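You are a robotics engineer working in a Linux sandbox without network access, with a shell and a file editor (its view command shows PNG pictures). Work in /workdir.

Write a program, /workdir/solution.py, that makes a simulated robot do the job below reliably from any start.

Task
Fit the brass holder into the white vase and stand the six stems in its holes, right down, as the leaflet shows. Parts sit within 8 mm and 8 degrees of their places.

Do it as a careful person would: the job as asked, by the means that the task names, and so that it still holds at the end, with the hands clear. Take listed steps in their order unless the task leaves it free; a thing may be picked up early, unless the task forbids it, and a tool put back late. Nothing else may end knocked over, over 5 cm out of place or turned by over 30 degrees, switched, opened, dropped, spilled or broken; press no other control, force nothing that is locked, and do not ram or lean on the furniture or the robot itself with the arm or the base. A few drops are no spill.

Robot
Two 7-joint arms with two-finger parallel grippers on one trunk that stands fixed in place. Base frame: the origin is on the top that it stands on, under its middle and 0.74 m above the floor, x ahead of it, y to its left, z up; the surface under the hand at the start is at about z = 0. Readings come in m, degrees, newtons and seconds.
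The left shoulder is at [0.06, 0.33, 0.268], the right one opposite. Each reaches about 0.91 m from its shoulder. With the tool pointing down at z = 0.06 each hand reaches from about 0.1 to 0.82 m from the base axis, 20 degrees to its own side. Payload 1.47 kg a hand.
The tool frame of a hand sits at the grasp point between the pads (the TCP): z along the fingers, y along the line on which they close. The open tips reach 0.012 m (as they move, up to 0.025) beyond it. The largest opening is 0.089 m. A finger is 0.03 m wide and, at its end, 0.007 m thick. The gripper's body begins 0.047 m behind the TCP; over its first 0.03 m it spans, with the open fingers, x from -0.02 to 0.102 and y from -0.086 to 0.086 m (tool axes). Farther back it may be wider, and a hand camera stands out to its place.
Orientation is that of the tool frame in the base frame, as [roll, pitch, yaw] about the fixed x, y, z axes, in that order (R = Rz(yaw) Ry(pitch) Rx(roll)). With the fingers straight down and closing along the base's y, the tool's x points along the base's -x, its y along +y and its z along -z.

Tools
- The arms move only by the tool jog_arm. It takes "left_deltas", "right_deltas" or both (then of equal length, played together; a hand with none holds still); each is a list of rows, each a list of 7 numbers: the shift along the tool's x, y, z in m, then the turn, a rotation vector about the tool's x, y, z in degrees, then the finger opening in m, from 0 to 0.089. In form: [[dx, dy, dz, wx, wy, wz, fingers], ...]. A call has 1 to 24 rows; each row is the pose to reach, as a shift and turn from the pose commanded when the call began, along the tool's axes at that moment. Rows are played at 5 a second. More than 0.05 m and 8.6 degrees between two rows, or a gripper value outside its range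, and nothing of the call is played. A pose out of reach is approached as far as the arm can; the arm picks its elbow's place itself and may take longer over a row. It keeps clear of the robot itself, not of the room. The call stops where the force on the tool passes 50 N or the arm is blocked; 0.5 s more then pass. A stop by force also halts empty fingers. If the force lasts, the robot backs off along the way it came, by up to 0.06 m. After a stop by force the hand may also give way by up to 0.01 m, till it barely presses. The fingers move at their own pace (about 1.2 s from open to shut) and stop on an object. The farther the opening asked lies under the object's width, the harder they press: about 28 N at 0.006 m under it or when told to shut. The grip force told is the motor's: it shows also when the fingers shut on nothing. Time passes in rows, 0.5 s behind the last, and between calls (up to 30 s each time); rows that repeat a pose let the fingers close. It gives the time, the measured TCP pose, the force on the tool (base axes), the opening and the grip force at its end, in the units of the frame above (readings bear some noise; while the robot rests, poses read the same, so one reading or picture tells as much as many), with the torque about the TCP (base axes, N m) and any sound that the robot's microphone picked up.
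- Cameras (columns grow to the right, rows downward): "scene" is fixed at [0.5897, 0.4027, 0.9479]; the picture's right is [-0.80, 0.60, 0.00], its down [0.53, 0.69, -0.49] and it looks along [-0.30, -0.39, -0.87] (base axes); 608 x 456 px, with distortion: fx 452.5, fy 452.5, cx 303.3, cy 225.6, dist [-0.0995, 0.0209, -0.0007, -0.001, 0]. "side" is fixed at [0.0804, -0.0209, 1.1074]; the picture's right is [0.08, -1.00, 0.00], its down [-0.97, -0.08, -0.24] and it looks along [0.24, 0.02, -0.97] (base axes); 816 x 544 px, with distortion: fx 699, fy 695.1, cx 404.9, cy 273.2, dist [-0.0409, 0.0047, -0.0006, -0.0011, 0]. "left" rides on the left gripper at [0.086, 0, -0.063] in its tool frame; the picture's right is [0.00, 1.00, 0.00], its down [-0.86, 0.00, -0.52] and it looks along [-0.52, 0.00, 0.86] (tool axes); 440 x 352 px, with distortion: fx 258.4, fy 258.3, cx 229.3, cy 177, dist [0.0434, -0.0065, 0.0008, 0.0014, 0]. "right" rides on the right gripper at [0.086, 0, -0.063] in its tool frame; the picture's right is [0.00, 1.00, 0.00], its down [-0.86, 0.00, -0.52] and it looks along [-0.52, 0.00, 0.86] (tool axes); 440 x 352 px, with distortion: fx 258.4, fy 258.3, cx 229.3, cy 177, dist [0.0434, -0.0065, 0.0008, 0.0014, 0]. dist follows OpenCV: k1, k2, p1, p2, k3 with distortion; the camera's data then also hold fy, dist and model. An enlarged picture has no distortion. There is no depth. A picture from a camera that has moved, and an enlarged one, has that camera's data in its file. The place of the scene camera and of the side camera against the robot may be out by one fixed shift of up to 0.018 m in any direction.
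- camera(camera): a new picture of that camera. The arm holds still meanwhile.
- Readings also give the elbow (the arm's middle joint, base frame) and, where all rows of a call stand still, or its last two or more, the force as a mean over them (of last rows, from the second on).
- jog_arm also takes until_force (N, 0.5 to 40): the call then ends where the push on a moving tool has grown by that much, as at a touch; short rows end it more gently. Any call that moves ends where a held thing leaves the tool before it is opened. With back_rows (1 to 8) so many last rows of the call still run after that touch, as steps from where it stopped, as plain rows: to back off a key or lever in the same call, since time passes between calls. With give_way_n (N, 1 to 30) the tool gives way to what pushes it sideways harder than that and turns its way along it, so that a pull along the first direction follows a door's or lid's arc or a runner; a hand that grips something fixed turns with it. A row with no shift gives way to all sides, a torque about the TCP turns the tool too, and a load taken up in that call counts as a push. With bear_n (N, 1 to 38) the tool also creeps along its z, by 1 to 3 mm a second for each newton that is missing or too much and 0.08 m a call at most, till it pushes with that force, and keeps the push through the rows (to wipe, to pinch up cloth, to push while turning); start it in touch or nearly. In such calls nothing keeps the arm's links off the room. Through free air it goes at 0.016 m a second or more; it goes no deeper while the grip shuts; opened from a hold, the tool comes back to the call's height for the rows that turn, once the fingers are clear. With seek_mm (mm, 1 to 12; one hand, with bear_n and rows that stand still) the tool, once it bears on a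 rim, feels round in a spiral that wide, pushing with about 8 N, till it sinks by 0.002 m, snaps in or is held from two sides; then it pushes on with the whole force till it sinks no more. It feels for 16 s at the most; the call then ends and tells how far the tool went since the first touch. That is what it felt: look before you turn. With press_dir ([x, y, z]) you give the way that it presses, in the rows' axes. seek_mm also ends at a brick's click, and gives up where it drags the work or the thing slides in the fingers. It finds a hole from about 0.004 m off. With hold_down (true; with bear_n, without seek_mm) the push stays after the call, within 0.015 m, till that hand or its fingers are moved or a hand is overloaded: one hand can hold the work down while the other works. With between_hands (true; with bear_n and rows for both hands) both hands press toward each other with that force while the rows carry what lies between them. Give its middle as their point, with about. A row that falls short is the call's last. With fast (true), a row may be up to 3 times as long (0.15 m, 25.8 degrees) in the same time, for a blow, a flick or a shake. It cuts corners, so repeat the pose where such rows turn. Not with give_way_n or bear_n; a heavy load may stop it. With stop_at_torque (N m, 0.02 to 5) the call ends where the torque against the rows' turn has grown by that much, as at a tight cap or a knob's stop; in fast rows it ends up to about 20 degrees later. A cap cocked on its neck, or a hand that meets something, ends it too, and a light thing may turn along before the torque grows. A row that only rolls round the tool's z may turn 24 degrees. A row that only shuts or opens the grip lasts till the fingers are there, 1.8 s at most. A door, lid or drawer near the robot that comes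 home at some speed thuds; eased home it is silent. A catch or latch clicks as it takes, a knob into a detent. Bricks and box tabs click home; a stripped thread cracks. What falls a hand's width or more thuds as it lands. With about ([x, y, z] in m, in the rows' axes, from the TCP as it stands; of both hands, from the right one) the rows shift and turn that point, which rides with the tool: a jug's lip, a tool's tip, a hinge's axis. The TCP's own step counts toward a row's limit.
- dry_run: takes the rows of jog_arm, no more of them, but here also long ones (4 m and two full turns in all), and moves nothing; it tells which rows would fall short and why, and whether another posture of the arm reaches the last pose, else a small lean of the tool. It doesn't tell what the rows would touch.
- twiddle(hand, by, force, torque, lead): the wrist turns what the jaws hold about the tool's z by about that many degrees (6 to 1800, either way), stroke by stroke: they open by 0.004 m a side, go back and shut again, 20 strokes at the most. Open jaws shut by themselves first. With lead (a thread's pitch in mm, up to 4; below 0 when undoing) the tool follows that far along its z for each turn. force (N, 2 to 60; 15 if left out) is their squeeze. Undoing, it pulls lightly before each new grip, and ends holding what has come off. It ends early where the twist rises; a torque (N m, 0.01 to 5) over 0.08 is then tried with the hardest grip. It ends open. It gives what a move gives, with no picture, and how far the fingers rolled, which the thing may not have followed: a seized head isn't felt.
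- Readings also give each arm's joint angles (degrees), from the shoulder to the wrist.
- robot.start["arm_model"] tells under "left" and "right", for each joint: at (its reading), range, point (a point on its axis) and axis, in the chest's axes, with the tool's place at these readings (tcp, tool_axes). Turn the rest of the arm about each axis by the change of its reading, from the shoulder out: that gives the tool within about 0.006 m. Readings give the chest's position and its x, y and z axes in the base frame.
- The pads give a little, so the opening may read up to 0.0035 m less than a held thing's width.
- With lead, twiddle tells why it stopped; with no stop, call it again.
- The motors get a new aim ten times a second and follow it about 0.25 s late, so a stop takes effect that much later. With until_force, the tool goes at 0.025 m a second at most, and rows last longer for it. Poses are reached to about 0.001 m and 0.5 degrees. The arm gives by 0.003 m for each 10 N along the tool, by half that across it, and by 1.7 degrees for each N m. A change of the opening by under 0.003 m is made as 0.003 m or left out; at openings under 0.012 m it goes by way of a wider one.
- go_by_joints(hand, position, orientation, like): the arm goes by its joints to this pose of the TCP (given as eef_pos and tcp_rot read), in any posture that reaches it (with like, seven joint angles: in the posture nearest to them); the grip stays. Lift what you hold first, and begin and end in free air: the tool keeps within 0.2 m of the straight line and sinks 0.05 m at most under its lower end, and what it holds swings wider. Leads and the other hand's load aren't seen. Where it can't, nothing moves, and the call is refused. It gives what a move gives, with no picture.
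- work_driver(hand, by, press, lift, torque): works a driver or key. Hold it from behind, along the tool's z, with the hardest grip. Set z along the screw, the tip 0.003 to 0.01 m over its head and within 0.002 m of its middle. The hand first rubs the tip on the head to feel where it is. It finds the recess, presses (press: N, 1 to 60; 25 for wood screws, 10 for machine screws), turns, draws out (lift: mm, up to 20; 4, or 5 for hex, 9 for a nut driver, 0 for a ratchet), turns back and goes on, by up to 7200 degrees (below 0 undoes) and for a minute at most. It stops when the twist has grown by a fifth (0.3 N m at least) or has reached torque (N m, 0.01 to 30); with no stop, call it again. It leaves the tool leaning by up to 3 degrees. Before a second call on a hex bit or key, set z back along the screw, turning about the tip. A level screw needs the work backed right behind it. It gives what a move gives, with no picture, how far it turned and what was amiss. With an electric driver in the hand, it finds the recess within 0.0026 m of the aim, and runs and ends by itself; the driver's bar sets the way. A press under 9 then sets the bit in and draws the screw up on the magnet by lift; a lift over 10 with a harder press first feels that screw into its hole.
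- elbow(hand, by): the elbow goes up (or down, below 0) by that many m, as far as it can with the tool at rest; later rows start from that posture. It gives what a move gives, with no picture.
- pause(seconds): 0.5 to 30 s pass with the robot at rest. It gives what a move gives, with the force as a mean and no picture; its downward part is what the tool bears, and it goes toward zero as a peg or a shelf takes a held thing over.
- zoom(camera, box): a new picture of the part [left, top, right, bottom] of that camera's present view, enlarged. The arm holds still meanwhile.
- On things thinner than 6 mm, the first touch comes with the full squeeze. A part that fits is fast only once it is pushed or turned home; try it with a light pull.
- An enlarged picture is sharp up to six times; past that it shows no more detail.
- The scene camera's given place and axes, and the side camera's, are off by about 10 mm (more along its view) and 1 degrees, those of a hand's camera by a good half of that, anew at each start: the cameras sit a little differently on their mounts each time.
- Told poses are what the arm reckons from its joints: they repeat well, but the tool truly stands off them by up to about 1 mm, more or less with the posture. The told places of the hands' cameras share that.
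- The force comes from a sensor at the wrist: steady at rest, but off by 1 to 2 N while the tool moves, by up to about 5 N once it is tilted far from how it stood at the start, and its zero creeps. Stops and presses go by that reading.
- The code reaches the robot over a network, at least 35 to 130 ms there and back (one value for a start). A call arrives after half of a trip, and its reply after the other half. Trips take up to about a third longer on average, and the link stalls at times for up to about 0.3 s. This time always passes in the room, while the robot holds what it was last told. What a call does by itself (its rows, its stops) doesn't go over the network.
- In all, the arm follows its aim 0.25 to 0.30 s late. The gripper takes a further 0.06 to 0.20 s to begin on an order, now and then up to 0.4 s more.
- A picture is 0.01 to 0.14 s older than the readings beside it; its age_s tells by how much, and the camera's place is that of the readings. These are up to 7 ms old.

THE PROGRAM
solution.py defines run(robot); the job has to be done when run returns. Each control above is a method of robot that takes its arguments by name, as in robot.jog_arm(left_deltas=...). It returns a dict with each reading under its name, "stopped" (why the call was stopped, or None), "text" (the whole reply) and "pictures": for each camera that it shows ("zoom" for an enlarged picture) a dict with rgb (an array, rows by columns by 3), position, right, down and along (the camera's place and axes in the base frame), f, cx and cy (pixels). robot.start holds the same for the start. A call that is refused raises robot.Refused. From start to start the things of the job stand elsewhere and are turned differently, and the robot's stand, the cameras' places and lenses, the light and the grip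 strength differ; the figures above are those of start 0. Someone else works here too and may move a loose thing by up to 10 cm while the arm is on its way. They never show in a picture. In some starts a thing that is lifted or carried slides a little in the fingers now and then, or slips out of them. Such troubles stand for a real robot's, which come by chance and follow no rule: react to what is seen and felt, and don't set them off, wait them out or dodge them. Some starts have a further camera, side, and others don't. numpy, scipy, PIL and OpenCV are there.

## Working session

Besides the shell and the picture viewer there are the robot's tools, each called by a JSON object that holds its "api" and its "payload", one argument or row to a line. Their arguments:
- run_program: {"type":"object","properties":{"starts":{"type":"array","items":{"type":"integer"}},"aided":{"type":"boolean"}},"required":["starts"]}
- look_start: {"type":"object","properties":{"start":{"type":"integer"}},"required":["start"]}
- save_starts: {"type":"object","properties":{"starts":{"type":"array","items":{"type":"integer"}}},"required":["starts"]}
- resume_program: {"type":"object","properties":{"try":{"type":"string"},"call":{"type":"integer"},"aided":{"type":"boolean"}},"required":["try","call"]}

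Start 0 reads:
t: 0.0
left_eef_pos: [0.3503, 0.1752, 0.3555]
left_tcp_rot: [180.0, 0.0, 179.9]
left_contact_force: [0.0, 0.0, 0.0]
left_moment: [0.0, 0.0, 0.0]
left_opening: 0.0887
left_grip_force: 0.1
left_joint angles: [61.4, -32.2, -23.8, 122.5, -12.5, 87.5, -138.6]
left_elbow: [0.0229, 0.4421, 0.5419]
right_eef_pos: [0.3699, -0.1276, 0.3282]
right_tcp_rot: [-180.0, -0.1, 179.9]
right_contact_force: [0.0, 0.0, 0.0]
right_moment: [0.0, 0.0, 0.0]
right_opening: 0.0887
right_grip_force: 0.1
right_joint angles: [62.0, -23.3, -23.4, 121.2, -9.0, 80.6, -138.0]
right_elbow: [0.045, -0.403, 0.5559]
chest position: [-0.0001, -0.0, 0.2681]
chest axes: [[1.0, -0.0004, 0.0], [0.0004, 1.0, 0.0], [0.0, 0.0, 1.0]]
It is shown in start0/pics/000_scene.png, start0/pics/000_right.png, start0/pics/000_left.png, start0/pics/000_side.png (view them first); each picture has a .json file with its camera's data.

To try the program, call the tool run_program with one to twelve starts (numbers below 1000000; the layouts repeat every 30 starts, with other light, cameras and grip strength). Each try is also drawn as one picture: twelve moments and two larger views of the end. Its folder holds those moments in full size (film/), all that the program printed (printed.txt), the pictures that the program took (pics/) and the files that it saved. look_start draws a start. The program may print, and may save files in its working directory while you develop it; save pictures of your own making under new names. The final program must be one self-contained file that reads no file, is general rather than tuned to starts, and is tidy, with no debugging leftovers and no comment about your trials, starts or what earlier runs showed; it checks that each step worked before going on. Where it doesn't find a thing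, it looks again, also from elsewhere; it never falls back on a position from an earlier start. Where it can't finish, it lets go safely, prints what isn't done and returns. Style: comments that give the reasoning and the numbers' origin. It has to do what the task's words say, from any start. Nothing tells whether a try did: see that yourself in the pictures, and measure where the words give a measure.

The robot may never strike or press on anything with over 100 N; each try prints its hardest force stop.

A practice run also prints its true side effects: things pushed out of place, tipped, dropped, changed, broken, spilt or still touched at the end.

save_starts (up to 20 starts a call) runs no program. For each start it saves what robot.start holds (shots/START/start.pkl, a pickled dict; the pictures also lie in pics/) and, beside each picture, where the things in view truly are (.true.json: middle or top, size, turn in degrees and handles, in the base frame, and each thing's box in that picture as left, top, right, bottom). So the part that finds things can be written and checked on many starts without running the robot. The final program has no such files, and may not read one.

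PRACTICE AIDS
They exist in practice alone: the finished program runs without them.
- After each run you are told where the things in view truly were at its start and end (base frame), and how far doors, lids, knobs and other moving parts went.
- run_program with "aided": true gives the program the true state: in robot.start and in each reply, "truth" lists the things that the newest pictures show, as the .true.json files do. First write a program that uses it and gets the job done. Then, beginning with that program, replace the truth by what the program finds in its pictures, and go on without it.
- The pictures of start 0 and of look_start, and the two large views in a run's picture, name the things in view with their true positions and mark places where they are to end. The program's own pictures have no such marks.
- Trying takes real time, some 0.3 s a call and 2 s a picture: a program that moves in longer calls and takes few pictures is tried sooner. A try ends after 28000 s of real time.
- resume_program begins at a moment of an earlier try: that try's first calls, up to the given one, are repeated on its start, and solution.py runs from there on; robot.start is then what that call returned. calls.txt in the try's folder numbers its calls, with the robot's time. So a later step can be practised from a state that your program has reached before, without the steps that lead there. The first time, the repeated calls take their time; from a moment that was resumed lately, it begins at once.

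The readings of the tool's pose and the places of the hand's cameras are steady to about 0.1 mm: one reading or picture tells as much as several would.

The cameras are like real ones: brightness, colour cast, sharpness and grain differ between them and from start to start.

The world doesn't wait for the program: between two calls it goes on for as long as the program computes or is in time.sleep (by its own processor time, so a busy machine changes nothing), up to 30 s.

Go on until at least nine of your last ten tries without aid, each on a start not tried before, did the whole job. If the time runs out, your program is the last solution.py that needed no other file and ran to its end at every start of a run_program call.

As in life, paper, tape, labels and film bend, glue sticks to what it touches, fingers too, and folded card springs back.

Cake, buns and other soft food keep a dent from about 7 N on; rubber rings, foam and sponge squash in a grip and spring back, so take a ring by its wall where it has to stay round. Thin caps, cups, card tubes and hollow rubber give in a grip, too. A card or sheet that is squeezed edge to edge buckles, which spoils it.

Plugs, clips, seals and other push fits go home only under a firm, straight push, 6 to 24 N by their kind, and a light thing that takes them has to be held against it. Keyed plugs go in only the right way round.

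```bash
cd /workdir; ls -laR . | head -50; cat start0/pics/*.json; nproc; free -g; python3 -c "import cv2, scipy, numpy; print(cv2.__version__, scipy.__version__, numpy.__version__)"
```

```text
.:
total 16
drwxr-xr-x  4 agent agent 4096 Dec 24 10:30 .
drwxr-xr-x 22 root  root  4096 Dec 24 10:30 ..
drwxr-xr-x  2 agent agent 4096 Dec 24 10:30 pics
drwxr-xr-x  3 agent agent 4096 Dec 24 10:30 start0

./pics:
total 8
drwxr-xr-x 2 agent agent 4096 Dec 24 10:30 .
drwxr-xr-x 4 agent agent 4096 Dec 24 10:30 ..

./start0:
total 12
drwxr-xr-x 3 agent agent 4096 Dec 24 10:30 .
drwxr-xr-x 4 agent agent 4096 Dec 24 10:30 ..
drwxr-xr-x 2 agent agent 4096 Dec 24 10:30 pics

./start0/pics:
total 1564
drwxr-xr-x 2 agent agent   4096 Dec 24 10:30 .
drwxr-xr-x 3 agent agent   4096 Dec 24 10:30 ..
-rw-r--r-- 1 agent agent    270 Jan  1  1970 000_left.json
-rw-r--r-- 1 agent agent 247118 Jan  1  1970 000_left.png
-rw-r--r-- 1 agent agent    274 Jan  1  1970 000_right.json
-rw-r--r-- 1 agent agent 217534 Jan  1  1970 000_right.png
-rw-r--r-- 1 agent agent    276 Jan  1  1970 000_scene.json
-rw-r--r-- 1 agent agent 430378 Jan  1  1970 000_scene.png
-rw-r--r-- 1 agent agent    278 Jan  1  1970 000_side.json
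-rw-r--r-- 1 agent agent 671696 Jan  1  1970 000_side.png
{"position": [0.2656, 0.1755, 0.418], "right": [0.003, 1.0, 0.0017], "down": [0.8558, -0.0035, 0.5174], "along": [0.5174, -0.0001, -0.8558], "f": 258.4, "cx": 229.3, "cy": 177.0, "fy": 258.3, "dist": [0.0434, -0.0065, 0.0008, 0.0014, 0], "model": "radial", "age_s": 0.1}{"position": [0.2841, -0.1285, 0.3926], "right": [0.0026, 1.0, 0.001], "down": [0.8576, -0.0027, 0.5144], "along": [0.5144, -0.0005, -0.8576], "f": 258.4, "cx": 229.3, "cy": 177.0, "fy": 258.3, "dist": [0.0434, -0.0065, 0.0008, 0.0014, 0], "model": "radial", "age_s": 0.096}{"position": [0.5897, 0.4027, 0.9479], "right": [-0.7969, 0.6042, 0.0], "down": [0.5268, 0.6949, -0.4895], "along": [-0.2957, -0.3901, -0.872], "f": 452.5, "cx": 303.3, "cy": 225.6, "fy": 452.5, "dist": [-0.0995, 0.0209, -0.0007, -0.001, 0], "model": "radial", "age_s": 0.087}{"position": [0.0804, -0.0209, 1.1074], "right": [0.0845, -0.9964, 0.0], "down": [-0.9664, -0.082, -0.2437], "along": [0.2428, 0.0206, -0.9698], "f": 699.0, "cx": 404.9, "cy": 273.2, "fy": 695.1, "dist": [-0.0409, 0.0047, -0.0006, -0.0011, 0], "model": "radial", "age_s": 0.087}2
               total        used        free      shared  buff/cache   available
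Mem:               3           0           3           0           0           3
Swap:              0           0           0
4.12.0 1.16.1 2.3.5
```

View /workdir/start0/pics/000_scene.png

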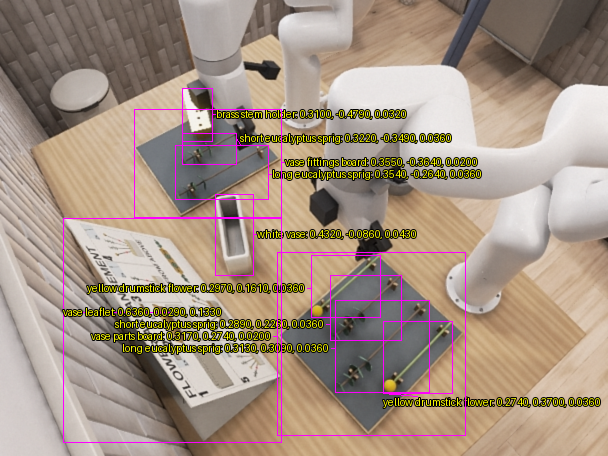

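View /workdir/start0/pics/000_side.png

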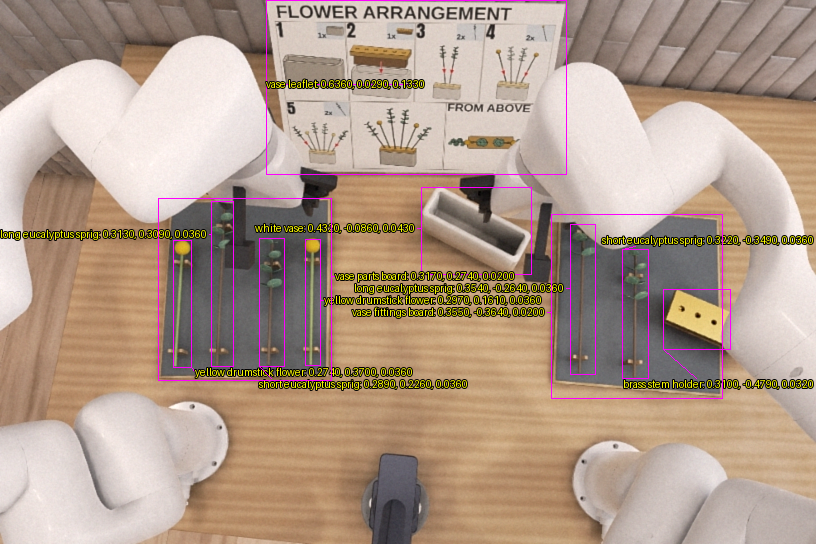

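View /workdir/start0/pics/000_left.png

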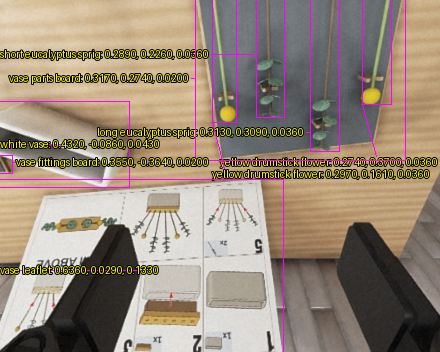

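View /workdir/start0/pics/000_right.png

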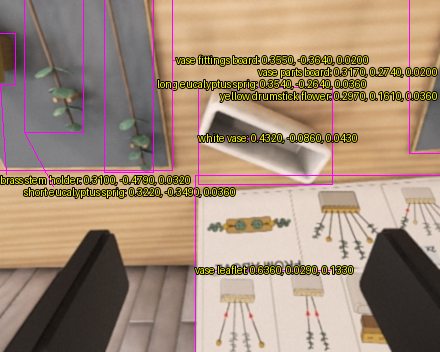

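{"api": "save_starts", "payload": {
  "starts": [0,1,2,3,4,5,6,7,8,9,10,11,12,13,14,15,16,17,18,19]
}}

```text
shots/0: start.pkl, pics/000_scene.true.json, pics/000_right.true.json, pics/000_left.true.json, pics/000_side.true.json
shots/1: start.pkl, pics/000_scene.true.json, pics/000_right.true.json, pics/000_left.true.json, pics/000_side.true.json
shots/2: start.pkl, pics/000_scene.true.json, pics/000_right.true.json, pics/000_left.true.json, pics/000_side.true.json
shots/3: start.pkl, pics/000_scene.true.json, pics/000_right.true.json, pics/000_left.true.json, pics/000_side.true.json
shots/4: start.pkl, pics/000_scene.true.json, pics/000_right.true.json, pics/000_left.true.json, pics/000_side.true.json
shots/5: start.pkl, pics/000_scene.true.json, pics/000_right.true.json, pics/000_left.true.json, pics/000_side.true.json
shots/6: start.pkl, pics/000_scene.true.json, pics/000_right.true.json, pics/000_left.true.json, pics/000_side.true.json
shots/7: start.pkl, pics/000_scene.true.json, pics/000_right.true.json, pics/000_left.true.json, pics/000_side.true.json
shots/8: start.pkl, pics/000_scene.true.json, pics/000_right.true.json, pics/000_left.true.json, pics/000_side.true.json
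shots/9: start.pkl, pics/000_scene.true.json, pics/000_right.true.json, pics/000_left.true.json, pics/000_side.true.json
shots/10: start.pkl, pics/000_scene.true.json, pics/000_right.true.json, pics/000_left.true.json, pics/000_side.true.json
shots/11: start.pkl, pics/000_scene.true.json, pics/000_right.true.json, pics/000_left.true.json, pics/000_side.true.json
shots/12: start.pkl, pics/000_scene.true.json, pics/000_right.true.json, pics/000_left.true.json, pics/000_side.true.json
shots/13: start.pkl, pics/000_scene.true.json, pics/000_right.true.json, pics/000_left.true.json, pics/000_side.true.json
shots/14: start.pkl, pics/000_scene.true.json, pics/000_right.true.json, pics/000_left.true.json, pics/000_side.true.json
shots/15: start.pkl, pics/000_scene.true.json, pics/000_right.true.json, pics/000_left.true.json, pics/000_side.true.json
shots/16: start.pkl, pics/000_scene.true.json, pics/000_right.true.json, pics/000_left.true.json, pics/000_side.true.json
shots/17: start.pkl, pics/000_scene.true.json, pics/000_right.true.json, pics/000_left.true.json, pics/000_side.true.json
shots/18: start.pkl, pics/000_scene.true.json, pics/000_right.true.json, pics/000_left.true.json, pics/000_side.true.json
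shots/19: start.pkl, pics/000_scene.true.json, pics/000_right.true.json, pics/000_left.true.json, pics/000_side.true.json
```

{"api": "look_start", "payload": {
  "start": 1
}}

```text
t: 0.0
left_eef_pos: [0.3607, 0.1521, 0.3181]
left_tcp_rot: [-180.0, 0.0, 180.0]
left_contact_force: [0.0, 0.0, 0.0]
left_moment: [0.0, 0.0, 0.0]
left_opening: 0.0887
left_grip_force: 0.0
left_joint angles: [61.5, -28.3, -24.3, 126.2, -11.4, 80.1, -138.1]
left_elbow: [0.0332, 0.425, 0.549]
right_eef_pos: [0.4205, -0.1941, 0.3112]
right_tcp_rot: [180.0, 0.0, 179.9]
right_contact_force: [0.0, 0.0, 0.0]
right_moment: [0.0, 0.0, 0.0]
right_opening: 0.0887
right_grip_force: 0.0
right_joint angles: [81.6, -30.5, -48.0, 120.8, -22.5, 81.4, -138.6]
right_elbow: [0.081, -0.4529, 0.538]
chest position: [0.0, -0.0001, 0.268]
chest axes: [[1.0, -0.0004, 0.0], [0.0004, 1.0, 0.0], [0.0, 0.0, 1.0]]
pictures: runs/002_start1/pics/000_scene.png, runs/002_start1/pics/000_right.png, runs/002_start1/pics/000_left.png, runs/002_start1/pics/000_side.png
```

{"api": "save_starts", "payload": {
  "starts": [20,21,22,23,24,25,26,27,28,29]
}}

```text
shots/20: start.pkl, pics/000_scene.true.json, pics/000_right.true.json, pics/000_left.true.json, pics/000_side.true.json
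shots/21: start.pkl, pics/000_scene.true.json, pics/000_right.true.json, pics/000_left.true.json, pics/000_side.true.json
shots/22: start.pkl, pics/000_scene.true.json, pics/000_right.true.json, pics/000_left.true.json, pics/000_side.true.json
shots/23: start.pkl, pics/000_scene.true.json, pics/000_right.true.json, pics/000_left.true.json, pics/000_side.true.json
shots/24: start.pkl, pics/000_scene.true.json, pics/000_right.true.json, pics/000_left.true.json, pics/000_side.true.json
shots/25: start.pkl, pics/000_scene.true.json, pics/000_right.true.json, pics/000_left.true.json, pics/000_side.true.json
shots/26: start.pkl, pics/000_scene.true.json, pics/000_right.true.json, pics/000_left.true.json, pics/000_side.true.json
shots/27: start.pkl, pics/000_scene.true.json, pics/000_right.true.json, pics/000_left.true.json, pics/000_side.true.json
shots/28: start.pkl, pics/000_scene.true.json, pics/000_right.true.json, pics/000_left.true.json, pics/000_side.true.json
shots/29: start.pkl, pics/000_scene.true.json, pics/000_right.true.json, pics/000_left.true.json, pics/000_side.true.json
```

```bash
cd /workdir; ls -R shots/0 runs; cat shots/0/pics/000_side.true.json; python3 -c "
import pickle
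s=pickle.load(open('shots/0/start.pkl','rb'))
for k,v in s.items():
    if k=='pictures':
        for c,p in v.items(): print(c,{a:(b if a!='rgb' else b.shape) for a,b in p.items()})
    else: print(k,v)
"
```

```text
runs:
002_start1

runs/002_start1:
pics

runs/002_start1/pics:
000_left.json
000_left.png
000_right.json
000_right.png
000_scene.json
000_scene.png
000_side.json
000_side.png

shots/0:
pics
start.pkl

shots/0/pics:
000_left.json
000_left.png
000_left.true.json
000_right.json
000_right.png
000_right.true.json
000_scene.json
000_scene.png
000_scene.true.json
000_side.json
000_side.png
000_side.true.json
{"time_s": 0.0, "things": [{"name": "white vase", "centre": [0.432, -0.086, 0.043], "size": [0.168, 0.056, 0.085], "yaw": 66.0, "tilt": 0, "foot_top_z": [0.0, 0.085], "box": [421, 187, 531, 274]}, {"name": "brass stem holder", "centre": [0.31, -0.479, 0.032], "size": [0.166, 0.052, 0.046], "yaw": 71.0, "tilt": 0, "foot_top_z": [0.009, 0.055], "box": [663, 289, 730, 349]}, {"name": "yellow drumstick flower", "centre": [0.274, 0.37, 0.036], "size": [0.024, 0.024, 0.205], "yaw": -84.0, "tilt": 90, "foot_top_z": [0.024, 0.048], "box": [173, 240, 191, 367]}, {"name": "long eucalyptus sprig", "centre": [0.313, 0.309, 0.036], "size": [0.037, 0.037, 0.269], "yaw": -84.0, "tilt": 90, "foot_top_z": [0.018, 0.055], "box": [211, 201, 233, 366]}, {"name": "short eucalyptus sprig", "centre": [0.289, 0.226, 0.036], "size": [0.037, 0.037, 0.204], "yaw": -84.0, "tilt": 90, "foot_top_z": [0.017, 0.055], "box": [259, 238, 284, 366]}, {"name": "yellow drumstick flower", "centre": [0.297, 0.161, 0.036], "size": [0.024, 0.024, 0.205], "yaw": -84.0, "tilt": 90, "foot_top_z": [0.024, 0.048], "box": [305, 239, 320, 365]}, {"name": "long eucalyptus sprig", "centre": [0.354, -0.264, 0.036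], "size": [0.037, 0.037, 0.269], "yaw": -90.0, "tilt": 90, "foot_top_z": [0.018, 0.055], "box": [570, 224, 595, 374]}, {"name": "short eucalyptus sprig", "centre": [0.322, -0.349, 0.036], "size": [0.037, 0.037, 0.204], "yaw": -90.0, "tilt": 90, "foot_top_z": [0.018, 0.055], "box": [622, 249, 648, 378]}, {"name": "vase parts board", "centre": [0.317, 0.274, 0.02], "size": [0.27, 0.3, 0.04], "yaw": -84.0, "tilt": 0, "foot_top_z": [0.0, 0.04], "box": [158, 198, 331, 380]}, {"name": "vase leaflet", "centre": [0.636, 0.029, 0.133], "size": [0.42, 0.193, 0.265], "yaw": -86.0, "tilt": 0, "foot_top_z": [0.0, 0.265], "box": [266, 0, 566, 174]}, {"name": "vase fittings board", "centre": [0.355, -0.364, 0.02], "size": [0.27, 0.3, 0.04], "yaw": -90.0, "tilt": 0, "foot_top_z": [0.0, 0.04], "box": [551, 214, 722, 398]}]}stopped None
text t: 0.0
left_eef_pos: [0.3503, 0.1752, 0.3555]
left_tcp_rot: [180.0, 0.0, 179.9]
left_contact_force: [0.0, 0.0, 0.0]
left_moment: [0.0, 0.0, 0.0]
left_opening: 0.0887
left_grip_force: 0.1
left_joint angles: [61.4, -32.2, -23.8, 122.5, -12.5, 87.5, -138.6]
left_elbow: [0.0229, 0.4421, 0.5419]
right_eef_pos: [0.3699, -0.1276, 0.3282]
right_tcp_rot: [-180.0, -0.1, 179.9]
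right_contact_force: [0.0, 0.0, 0.0]
right_moment: [0.0, 0.0, 0.0]
right_opening: 0.0887
right_grip_force: 0.1
right_joint angles: [62.0, -23.3, -23.4, 121.2, -9.0, 80.6, -138.0]
right_elbow: [0.045, -0.403, 0.5559]
chest position: [-0.0001, -0.0, 0.2681]
chest axes: [[1.0, -0.0004, 0.0], [0.0004, 1.0, 0.0], [0.0, 0.0, 1.0]]
t 0.0
left_eef_pos [0.3503, 0.1752, 0.3555]
left_tcp_rot [180.0, 0.0, 179.9]
left_contact_force [0.0, 0.0, 0.0]
left_moment [0.0, 0.0, 0.0]
left_opening 0.0887
left_grip_force 0.1
left_joint angles [61.4, -32.2, -23.8, 122.5, -12.5, 87.5, -138.6]
left_elbow [0.0229, 0.4421, 0.5419]
right_eef_pos [0.3699, -0.1276, 0.3282]
right_tcp_rot [-180.0, -0.1, 179.9]
right_contact_force [0.0, 0.0, 0.0]
right_moment [0.0, 0.0, 0.0]
right_opening 0.0887
right_grip_force 0.1
right_joint angles [62.0, -23.3, -23.4, 121.2, -9.0, 80.6, -138.0]
right_elbow [0.045, -0.403, 0.5559]
chest position [-0.0001, -0.0, 0.2681]
chest axes [[1.0, -0.0004, 0.0], [0.0004, 1.0, 0.0], [0.0, 0.0, 1.0]]
scene {'position': array([0.5897, 0.4027, 0.9479]), 'right': array([-0.7969,  0.6042,  0.    ]), 'down': array([ 0.5268,  0.6949, -0.4895]), 'along': array([-0.2957, -0.3901, -0.872 ]), 'f': 452.5, 'cx': 303.3, 'cy': 225.6, 'fy': 452.5, 'dist': array([-0.0995,  0.0209, -0.0007, -0.001 ,  0.    ]), 'model': 'radial', 'age_s': 0.087, 'rgb': (456, 608, 3)}
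right {'position': array([ 0.2841, -0.1285,  0.3926]), 'right': array([0.0026, 1.    , 0.001 ]), 'down': array([ 0.8576, -0.0027,  0.5144]), 'along': array([ 5.144e-01, -5.000e-04, -8.576e-01]), 'f': 258.4, 'cx': 229.3, 'cy': 177.0, 'fy': 258.3, 'dist': array([ 0.0434, -0.0065,  0.0008,  0.0014,  0.    ]), 'model': 'radial', 'age_s': 0.096, 'rgb': (352, 440, 3)}
left {'position': array([0.2656, 0.1755, 0.418 ]), 'right': array([0.003 , 1.    , 0.0017]), 'down': array([ 0.8558, -0.0035,  0.5174]), 'along': array([ 5.174e-01, -1.000e-04, -8.558e-01]), 'f': 258.4, 'cx': 229.3, 'cy': 177.0, 'fy': 258.3, 'dist': array([ 0.0434, -0.0065,  0.0008,  0.0014,  0.    ]), 'model': 'radial', 'age_s': 0.1, 'rgb': (352, 440, 3)}
side {'position': array([ 0.0804, -0.0209,  1.1074]), 'right': array([ 0.0845, -0.9964,  0.    ]), 'down': array([-0.9664, -0.082 , -0.2437]), 'along': array([ 0.2428,  0.0206, -0.9698]), 'f': 699.0, 'cx': 404.9, 'cy': 273.2, 'fy': 695.1, 'dist': array([-0.0409,  0.0047, -0.0006, -0.0011,  0.    ]), 'model': 'radial', 'age_s': 0.087, 'rgb': (544, 816, 3)}
arm_model {'left': {'at': [61.36, -32.23, -23.78, 122.53, -12.49, 87.51, -138.63], 'range': [[-175.0, 175.0], [-116.0, 118.0], [-175.0, 175.0], [-3.0, 181.0], [-175.0, 175.0], [-95.0, 178.0], [-175.0, 175.0]], 'point': [[0.06, 0.33, 0.0], [0.06, 0.33, 0.0], [-0.0149, 0.4672, 0.2479], [0.0232, 0.4416, 0.2735], [0.2931, 0.2254, 0.3343], [0.2931, 0.2254, 0.3343], [0.3501, 0.1751, 0.2373]], 'axis': [[0.0, 0.0, -1.0], [0.8777, 0.4792, 0.0], [0.2556, -0.4681, -0.8459], [0.6397, 0.7379, -0.2151], [-0.7486, 0.6616, 0.0433], [0.6623, 0.7493, 0.0011], [-0.0008, -0.0007, 1.0]], 'slides': [False, False, False, False, False, False, False], 'tcp': [0.3502, 0.1752, 0.0875], 'tool_axes': [[-1.0, 0.0018, -0.0008], [0.0018, 1.0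, 0.0007], [0.0008, 0.0007, -1.0]]}, 'right': {'at': [62.04, -23.28, -23.38, 121.16, -9.05, 80.61, -138.04], 'range': [[-175.0, 175.0], [-116.0, 118.0], [-175.0, 175.0], [-3.0, 181.0], [-175.0, 175.0], [-95.0, 178.0], [-175.0, 175.0]], 'point': [[0.06, -0.33, 0.0], [0.06, -0.33, 0.0], [0.0057, -0.4323, 0.2692], [0.0449, -0.403, 0.2882], [0.3139, -0.1781, 0.3072], [0.3139, -0.1781, 0.3072], [0.3702, -0.1273, 0.2101]], 'axis': [[0.0, 0.0, 1.0], [-0.8832, 0.4689, 0.0], [-0.1853, -0.3491, 0.9186], [-0.6398, 0.7523, 0.1568], [0.7341, 0.6587, -0.1649], [-0.6676, 0.7445, 0.0017], [-0.0025, 0.0001, -1.0]], 'slides': [False, False, False, False, False, False, False], 'tcp': [0.3699, -0.1273, 0.0603], 'tool_axes': [[-1.0, 0.0013, 0.0025], [0.0013, 1.0, 0.0001], [-0.0025, 0.0001, -1.0]]}}
```

```bash
cd /workdir; mkdir -p tmp; cat > tmp/summ.py <<'E'
import json,pickle,glob
for i in range(30):
    th={}
    L=[]
    for c in ['side','scene','left','right']:
        try: j=json.load(open(f'shots/{i}/pics/000_{c}.true.json'))
        except: continue
        for t in j['things']:
            th[(t['name'],tuple(t['centre']))]=t
    s=pickle.load(open(f'shots/{i}/start.pkl','rb'))
    print('==',i,list(s['pictures']), s['pictures']['scene']['position'], s['pictures'].get('side',{}).get('position'), s['chest position'])
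    for k,t in sorted(th.items()):
        print('   ',t['name'][:22].ljust(22),t['centre'],t['size'],t['yaw'],t['tilt'])
E
python3 tmp/summ.py | head -150
```

```text
== 0 ['scene', 'right', 'left', 'side'] [0.5897 0.4027 0.9479] [ 0.0804 -0.0209  1.1074] [-0.0001, -0.0, 0.2681]
    brass stem holder      [0.31, -0.479, 0.032] [0.166, 0.052, 0.046] 71.0 0
    long eucalyptus sprig  [0.313, 0.309, 0.036] [0.037, 0.037, 0.269] -84.0 90
    long eucalyptus sprig  [0.354, -0.264, 0.036] [0.037, 0.037, 0.269] -90.0 90
    short eucalyptus sprig [0.289, 0.226, 0.036] [0.037, 0.037, 0.204] -84.0 90
    short eucalyptus sprig [0.322, -0.349, 0.036] [0.037, 0.037, 0.204] -90.0 90
    vase fittings board    [0.355, -0.364, 0.02] [0.27, 0.3, 0.04] -90.0 0
    vase leaflet           [0.636, 0.029, 0.133] [0.42, 0.193, 0.265] -86.0 0
    vase parts board       [0.317, 0.274, 0.02] [0.27, 0.3, 0.04] -84.0 0
    white vase             [0.432, -0.086, 0.043] [0.168, 0.056, 0.085] 66.0 0
    yellow drumstick flowe [0.274, 0.37, 0.036] [0.024, 0.024, 0.205] -84.0 90
    yellow drumstick flowe [0.297, 0.161, 0.036] [0.024, 0.024, 0.205] -84.0 90
== 1 ['scene', 'right', 'left', 'side'] [0.6218 0.6541 0.6565] [-0.0486 -0.9751  0.3686] [0.0, -0.0001, 0.268]
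    brass stem holder      [0.333, -0.547, 0.032] [0.166, 0.052, 0.046] 30.0 0
    long eucalyptus sprig  [0.329, 0.28, 0.036] [0.037, 0.037, 0.269] -77.0 90
    long eucalyptus sprig  [0.358, -0.319, 0.036] [0.037, 0.037, 0.269] -97.0 90
    short eucalyptus sprig [0.315, -0.399, 0.036] [0.037, 0.037, 0.204] -97.0 90
    short eucalyptus sprig [0.315, 0.195, 0.036] [0.037, 0.037, 0.204] -77.0 90
    vase fittings board    [0.346, -0.418, 0.02] [0.27, 0.3, 0.04] -97.0 0
    vase leaflet           [0.644, -0.128, 0.133] [0.42, 0.193, 0.265] -90.0 0
    vase parts board       [0.337, 0.246, 0.02] [0.27, 0.3, 0.04] -77.0 0
    white vase             [0.436, -0.191, 0.043] [0.168, 0.056, 0.085] -1.0 0
    yellow drumstick flowe [0.283, 0.337, 0.036] [0.024, 0.024, 0.205] -77.0 90
    yellow drumstick flowe [0.33, 0.132, 0.036] [0.024, 0.024, 0.205] -77.0 90
== 2 ['scene', 'right', 'left', 'side'] [ 0.3981 -0.9092  0.7562] [0.1205 0.7031 0.4666] [-0.0003, -0.0001, 0.268]
    brass stem holder      [0.305, -0.555, 0.031] [0.166, 0.052, 0.046] 130.0 8
    long eucalyptus sprig  [0.331, 0.22, 0.036] [0.037, 0.037, 0.269] -80.0 90
    long eucalyptus sprig  [0.347, -0.314, 0.036] [0.037, 0.037, 0.269] -91.0 90
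    short eucalyptus sprig [0.313, -0.398, 0.036] [0.037, 0.037, 0.204] -91.0 90
    short eucalyptus sprig [0.313, 0.135, 0.036] [0.037, 0.037, 0.204] -80.0 90
    vase fittings board    [0.345, -0.414, 0.02] [0.27, 0.3, 0.04] -91.0 0
    vase leaflet           [0.645, -0.139, 0.133] [0.42, 0.193, 0.265] -90.0 0
    vase parts board       [0.337, 0.185, 0.02] [0.27, 0.3, 0.04] -80.0 0
    white vase             [0.425, -0.174, 0.043] [0.168, 0.056, 0.085] 172.0 0
    yellow drumstick flowe [0.288, 0.278, 0.036] [0.024, 0.024, 0.205] -80.0 90
    yellow drumstick flowe [0.325, 0.071, 0.036] [0.024, 0.024, 0.205] -80.0 90
== 3 ['scene', 'right', 'left', 'side'] [ 0.6109 -0.7221  0.7996] [0.1705 0.8155 0.3601] [-0.0002, -0.0, 0.268]
    brass stem holder      [0.346, -0.469, 0.032] [0.166, 0.052, 0.046] 151.0 0
    long eucalyptus sprig  [0.319, 0.282, 0.036] [0.037, 0.037, 0.269] -85.0 90
    long eucalyptus sprig  [0.345, -0.292, 0.036] [0.037, 0.037, 0.269] -100.0 90
    short eucalyptus sprig [0.293, 0.199, 0.036] [0.037, 0.037, 0.204] -85.0 90
    short eucalyptus sprig [0.298, -0.37, 0.036] [0.037, 0.037, 0.204] -100.0 90
    vase fittings board    [0.328, -0.391, 0.02] [0.27, 0.3, 0.04] -100.0 0
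    vase leaflet           [0.634, -0.105, 0.133] [0.42, 0.193, 0.265] -94.0 0
    vase parts board       [0.322, 0.247, 0.02] [0.27, 0.3, 0.04] -85.0 0
    white vase             [0.375, -0.073, 0.043] [0.168, 0.056, 0.085] -41.0 0
    yellow drumstick flowe [0.281, 0.344, 0.036] [0.024, 0.024, 0.205] -85.0 90
    yellow drumstick flowe [0.299, 0.134, 0.036] [0.024, 0.024, 0.205] -85.0 90
== 4 ['scene', 'right', 'left', 'side'] [-0.0873  0.3501  0.8886] [0.6257 0.5256 0.7791] [0.0, -0.0001, 0.268]
    brass stem holder      [0.322, -0.521, 0.032] [0.166, 0.052, 0.046] 13.0 0
    long eucalyptus sprig  [0.319, -0.336, 0.036] [0.037, 0.037, 0.269] -77.0 90
    long eucalyptus sprig  [0.331, 0.265, 0.036] [0.037, 0.037, 0.269] -87.0 90
    short eucalyptus sprig [0.303, 0.184, 0.036] [0.037, 0.037, 0.204] -87.0 90
    short eucalyptus sprig [0.307, -0.427, 0.036] [0.037, 0.037, 0.204] -77.0 90
    vase fittings board    [0.343, -0.434, 0.02] [0.27, 0.3, 0.04] -77.0 0
    vase leaflet           [0.631, -0.061, 0.133] [0.42, 0.193, 0.265] -90.0 0
    vase parts board       [0.333, 0.23, 0.02] [0.27, 0.3, 0.04] -87.0 0
    white vase             [0.349, -0.07, 0.043] [0.168, 0.056, 0.085] 128.0 0
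    yellow drumstick flowe [0.296, 0.328, 0.036] [0.024, 0.024, 0.205] -87.0 90
    yellow drumstick flowe [0.307, 0.119, 0.036] [0.024, 0.024, 0.205] -87.0 90
== 5 ['scene', 'right', 'left', 'side'] [ 0.6033 -0.7526  0.7498] [0.0336 0.0288 1.0804] [-0.0, 0.0001, 0.2679]
    brass stem holder      [0.317, -0.489, 0.032] [0.166, 0.052, 0.046] -22.0 0
    long eucalyptus sprig  [0.322, 0.289, 0.036] [0.037, 0.037, 0.269] -88.0 90
    long eucalyptus sprig  [0.34, -0.28, 0.036] [0.037, 0.037, 0.269] -87.0 90
    short eucalyptus sprig [0.292, 0.208, 0.036] [0.037, 0.037, 0.204] -88.0 90
    short eucalyptus sprig [0.312, -0.366, 0.036] [0.037, 0.037, 0.204] -87.0 90
    vase fittings board    [0.346, -0.379, 0.02] [0.27, 0.3, 0.04] -87.0 0
    vase leaflet           [0.596, 0.008, 0.133] [0.42, 0.193, 0.265] -90.0 0
    vase parts board       [0.323, 0.254, 0.02] [0.27, 0.3, 0.04] -88.0 0
    white vase             [0.326, -0.085, 0.043] [0.168, 0.056, 0.085] 165.0 0
    yellow drumstick flowe [0.288, 0.353, 0.036] [0.024, 0.024, 0.205] -88.0 90
    yellow drumstick flowe [0.294, 0.143, 0.036] [0.024, 0.024, 0.205] -88.0 90
== 6 ['scene', 'right', 'left', 'side'] [-0.2276  0.7711  1.5325] [ 0.0545 -0.2787  1.0913] [0.0, 0.0001, 0.268]
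    brass stem holder      [0.302, -0.532, 0.032] [0.166, 0.052, 0.046] 154.0 0
    long eucalyptus sprig  [0.331, -0.326, 0.036] [0.037, 0.037, 0.269] -84.0 90
    long eucalyptus sprig  [0.377, 0.277, 0.036] [0.037, 0.037, 0.269] -92.0 90
    short eucalyptus sprig [0.308, -0.414, 0.036] [0.037, 0.037, 0.204] -84.0 90
    short eucalyptus sprig [0.342, 0.198, 0.036] [0.037, 0.037, 0.204] -92.0 90
    vase fittings board    [0.342, -0.425, 0.02] [0.27, 0.3, 0.04] -84.0 0
    vase leaflet           [0.631, -0.168, 0.133] [0.42, 0.193, 0.265] -93.0 0
    vase parts board       [0.376, 0.242, 0.02] [0.27, 0.3, 0.04] -92.0 0
    white vase             [0.356, -0.166, 0.043] [0.168, 0.056, 0.085] -28.0 0
    yellow drumstick flowe [0.34, 0.133, 0.036] [0.024, 0.024, 0.205] -92.0 90
    yellow drumstick flowe [0.347, 0.343, 0.036] [0.024, 0.024, 0.205] -92.0 90
== 7 ['scene', 'right', 'left', 'side'] [ 0.2322 -0.9263  0.6923] [-0.0125  0.702   0.5498] [-0.0, 0.0, 0.268]
    brass stem holder      [0.298, -0.526, 0.032] [0.166, 0.052, 0.046] -115.0 0
    long eucalyptus sprig  [0.331, 0.284, 0.036] [0.037, 0.037, 0.269] -78.0 90
    long eucalyptus sprig  [0.366, -0.317, 0.036] [0.037, 0.037, 0.269] -106.0 90
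    short eucalyptus sprig [0.311, -0.39, 0.036] [0.037, 0.037, 0.204] -106.0 90
    short eucalyptus sprig [0.316, 0.199, 0.036] [0.037, 0.037, 0.204] -78.0 90
    vase fittings board    [0.338, -0.414, 0.02] [0.27, 0.3, 0.04] -106.0 0
    vase leaflet           [0.651, -0.104, 0.133] [0.42, 0.193, 0.265] -90.0 0
    vase parts board       [0.339, 0.25, 0.02] [0.27, 0.3, 0.04] -78.0 0
    white vase             [0.312, -0.105, 0.043] [0.168, 0.056, 0.085] 86.0 0
    yellow drumstick flowe [0.286, 0.34, 0.036] [0.024, 0.024, 0.205] -78.0 90
    yellow drumstick flowe [0.33, 0.135, 0.036] [0.024, 0.024, 0.205] -78.0 90
== 8 ['scene', 'right', 'left', 'side'] [0.5908 0.4639 0.8038] [ 0.1595 -0.9424  0.4226] [-0.0, -0.0001, 0.2681]
    brass stem holder      [0.321, -0.478, 0.032] [0.166, 0.052, 0.046] 9.0 0
    long eucalyptus sprig  [0.298, 0.211, 0.036] [0.037, 0.037, 0.269] -80.0 90
    long eucalyptus sprig  [0.333, -0.294, 0.036] [0.037, 0.037, 0.269] -81.0 90
    short eucalyptus sprig [0.28, 0.126, 0.036] [0.037, 0.037, 0.204] -80.0 90
    short eucalyptus sprig [0.314, -0.383, 0.036] [0.037, 0.037, 0.204] -81.0 90
    vase fittings board    [0.349, -0.393, 0.02] [0.27, 0.3, 0.04] -81.0 0
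    vase leaflet           [0.646, -0.148, 0.133] [0.42, 0.193, 0.265] -88.0 0
    vase parts board       [0.304, 0.176, 0.02] [0.27, 0.3, 0.04] -80.0 0
    white vase             [0.429, -0.111, 0.043] [0.168, 0.056, 0.085] -161.0 0
    yellow drumstick flowe [0.254, 0.269, 0.036] [0.024, 0.024, 0.205] -80.0 90
    yellow drumstick flowe [0.292, 0.062, 0.036] [0.024, 0.024, 0.205] -80.0 90
== 9 ['scene', 'right', 'left', 'side'] [0.4805 0.5613 1.2353] [-0.0289 -0.0718  1.0663] [-0.0001, 0.0, 0.2679]
    brass stem holder      [0.353, -0.563, 0.03] [0.166, 0.052, 0.046] -142.0 8
    long eucalyptus sprig  [0.311, 0.22, 0.036] [0.037, 0.037, 0.269] -91.0 90
    long eucalyptus sprig  [0.317, -0.316, 0.036] [0.037, 0.037, 0.269] -86.0 90
    short eucalyptus sprig [0.277, 0.141, 0.036] [0.037, 0.037, 0.204] -91.0 90
    short eucalyptus sprig [0.29, -0.403, 0.036] [0.037, 0.037, 0.204] -86.0 90
    vase fittings board    [0.323, -0.416, 0.02] [0.27, 0.3, 0.04] -86.0 0
    vase leaflet           [0.637, -0.063, 0.133] [0.42, 0.193, 0.265] -91.0 0
    vase parts board       [0.311, 0.185, 0.02] [0.27, 0.3, 0.04] -91.0 0
    white vase             [0.448, -0.147, 0.043] [0.168, 0.056, 0.085] 58.0 0
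    yellow drumstick flowe [0.276, 0.076, 0.036] [0.024, 0.024, 0.205] -91.0 90
    yellow drumstick flowe [0.28, 0.286, 0.036] [0.024, 0.024, 0.205] -91.0 90
== 10 ['scene', 'right', 'left', 'side'] [ 0.0795 -0.9188  0.73  ] [0.6024 0.8252 0.9277] [-0.0, 0.0, 0.268]
    brass stem holder      [0.401, -0.572, 0.032] [0.166, 0.052, 0.046] -41.0 0
    long eucalyptus sprig  [0.298, 0.181, 0.036] [0.037, 0.037, 0.269] -71.0 90
    long eucalyptus sprig  [0.365, -0.38, 0.036] [0.037, 0.037, 0.269] -103.0 90
    short eucalyptus sprig [0.293, 0.095, 0.036] [0.037, 0.037, 0.204] -71.0 90
    short eucalyptus sprig [0.315, -0.456, 0.036] [0.037, 0.037, 0.204] -103.0 90
    vase fittings board    [0.344, -0.478, 0.02] [0.27, 0.3, 0.04] -103.0 0
    vase leaflet           [0.64, -0.253, 0.133] [0.42, 0.193, 0.265] -91.0 0
    vase parts board       [0.31, 0.148, 0.02] [0.27, 0.3, 0.04] -71.0 0
    white vase             [0.354, -0.25, 0.043] [0.168, 0.056, 0.085] 166.0 0
    yellow drumstick flowe [0.246, 0.232, 0.036] [0.024, 0.024, 0.205] -71.0 90
    yellow drumstick flowe [0.315, 0.033, 0.036] [0.024, 0.024, 0.205] -71.0 90
== 11 ['scene', 'right', 'left', 'side'] [ 0.0497 -0.856   0.7457] [0.0383 0.4101 0.9253] [-0.0001, 0.0, 0.268]
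    brass stem holder      [0.359, -0.524, 0.032] [0.166, 0.052, 0.046] 74.0 7
    long eucalyptus sprig  [0.328, -0.286, 0.036] [0.037, 0.037, 0.269] -87.0 90
    long eucalyptus sprig  [0.336, 0.261, 0.036] [0.037, 0.037, 0.269] -81.0 90
    short eucalyptus sprig [0.301, -0.373, 0.036] [0.037, 0.037, 0.204] -87.0 90
    short eucalyptus sprig [0.317, 0.177, 0.036] [0.037, 0.037, 0.204] -81.0 90
    vase fittings board    [0.334, -0.386, 0.02] [0.27, 0.3, 0.04] -87.0 0
    vase leaflet           [0.64, -0.051, 0.133] [0.42, 0.193, 0.265] -92.0 0
    vase parts board       [0.342, 0.227, 0.02] [0.27, 0.3, 0.04] -81.0 0
    white vase             [0.304, -0.024, 0.043] [0.168, 0.056, 0.085] -165.0 0
    yellow drumstick flowe [0.294, 0.32, 0.036] [0.024, 0.024, 0.205] -81.0 90
    yellow drumstick flowe [0.327, 0.113, 0.036] [0.024, 0.024, 0.205] -81.0 90
== 12 ['scene', 'right', 'left', 'side'] [-0.0266  0.419   0.8513] [ 0.1628 -0.8307  0.7393] [-0.0003, -0.0002, 0.268]
    brass stem holder      [0.316, -0.478, 0.032] [0.166, 0.052, 0.046] -74.0 0
    long eucalyptus sprig  [0.331, 0.253, 0.036] [0.037, 0.037, 0.269] -88.0 90
    long eucalyptus sprig  [0.355, -0.272, 0.036] [0.037, 0.037, 0.269] -108.0 90
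    short eucalyptus sprig [0.298, -0.343, 0.036] [0.037, 0.037, 0.204] -108.0 90
    short eucalyptus sprig [0.302, 0.172, 0.036] [0.037, 0.037, 0.204] -88.0 90Traceback (most recent call last):
  File "/workdir/tmp/summ.py", line 11, in <module>
    print('==',i,list(s['pictures']), s['pictures']['scene']['position'], s['pictures'].get('side',{}).get('position'), s['chest position'])
    ~~~~~^^^^^^^^^^^^^^^^^^^^^^^^^^^^^^^^^^^^^^^^^^^^^^^^^^^^^^^^^^^^^^^^^^^^^^^^^^^^^^^^^^^^^^^^^^^^^^^^^^^^^^^^^^^^^^^^^^^^^^^^^^^^^^^^^^^
BrokenPipeError: [Errno 32] Broken pipe
```

```bash
cd /workdir; cat > tmp/mont.py <<'E'
import pickle,cv2,numpy as np,sys
cam=sys.argv[1]; ids=list(map(int,sys.argv[2].split(',')))
ims=[]
for i in ids:
    s=pickle.load(open(f'shots/{i}/start.pkl','rb'))
    im=s['pictures'][cam]['rgb'][:,:,::-1].copy()
    im=cv2.resize(im,(608,456) if cam=='scene' else (612,408))
    cv2.putText(im,str(i),(5,25),0,0.9,(0,0,255),2)
    ims.append(im)
while len(ims)%3: ims.append(ims[0]*0)
cv2.imwrite(sys.argv[3],np.vstack([np.hstack(ims[i:i+3]) for i in range(0,len(ims),3)]))
E
python3 tmp/mont.py side 0,1,2,3,4,5,6,7,8 tmp/m1.png; python3 tmp/mont.py scene 0,1,2,3,4,5,6,7,8 tmp/m2.png
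```

```text
(no output)
```

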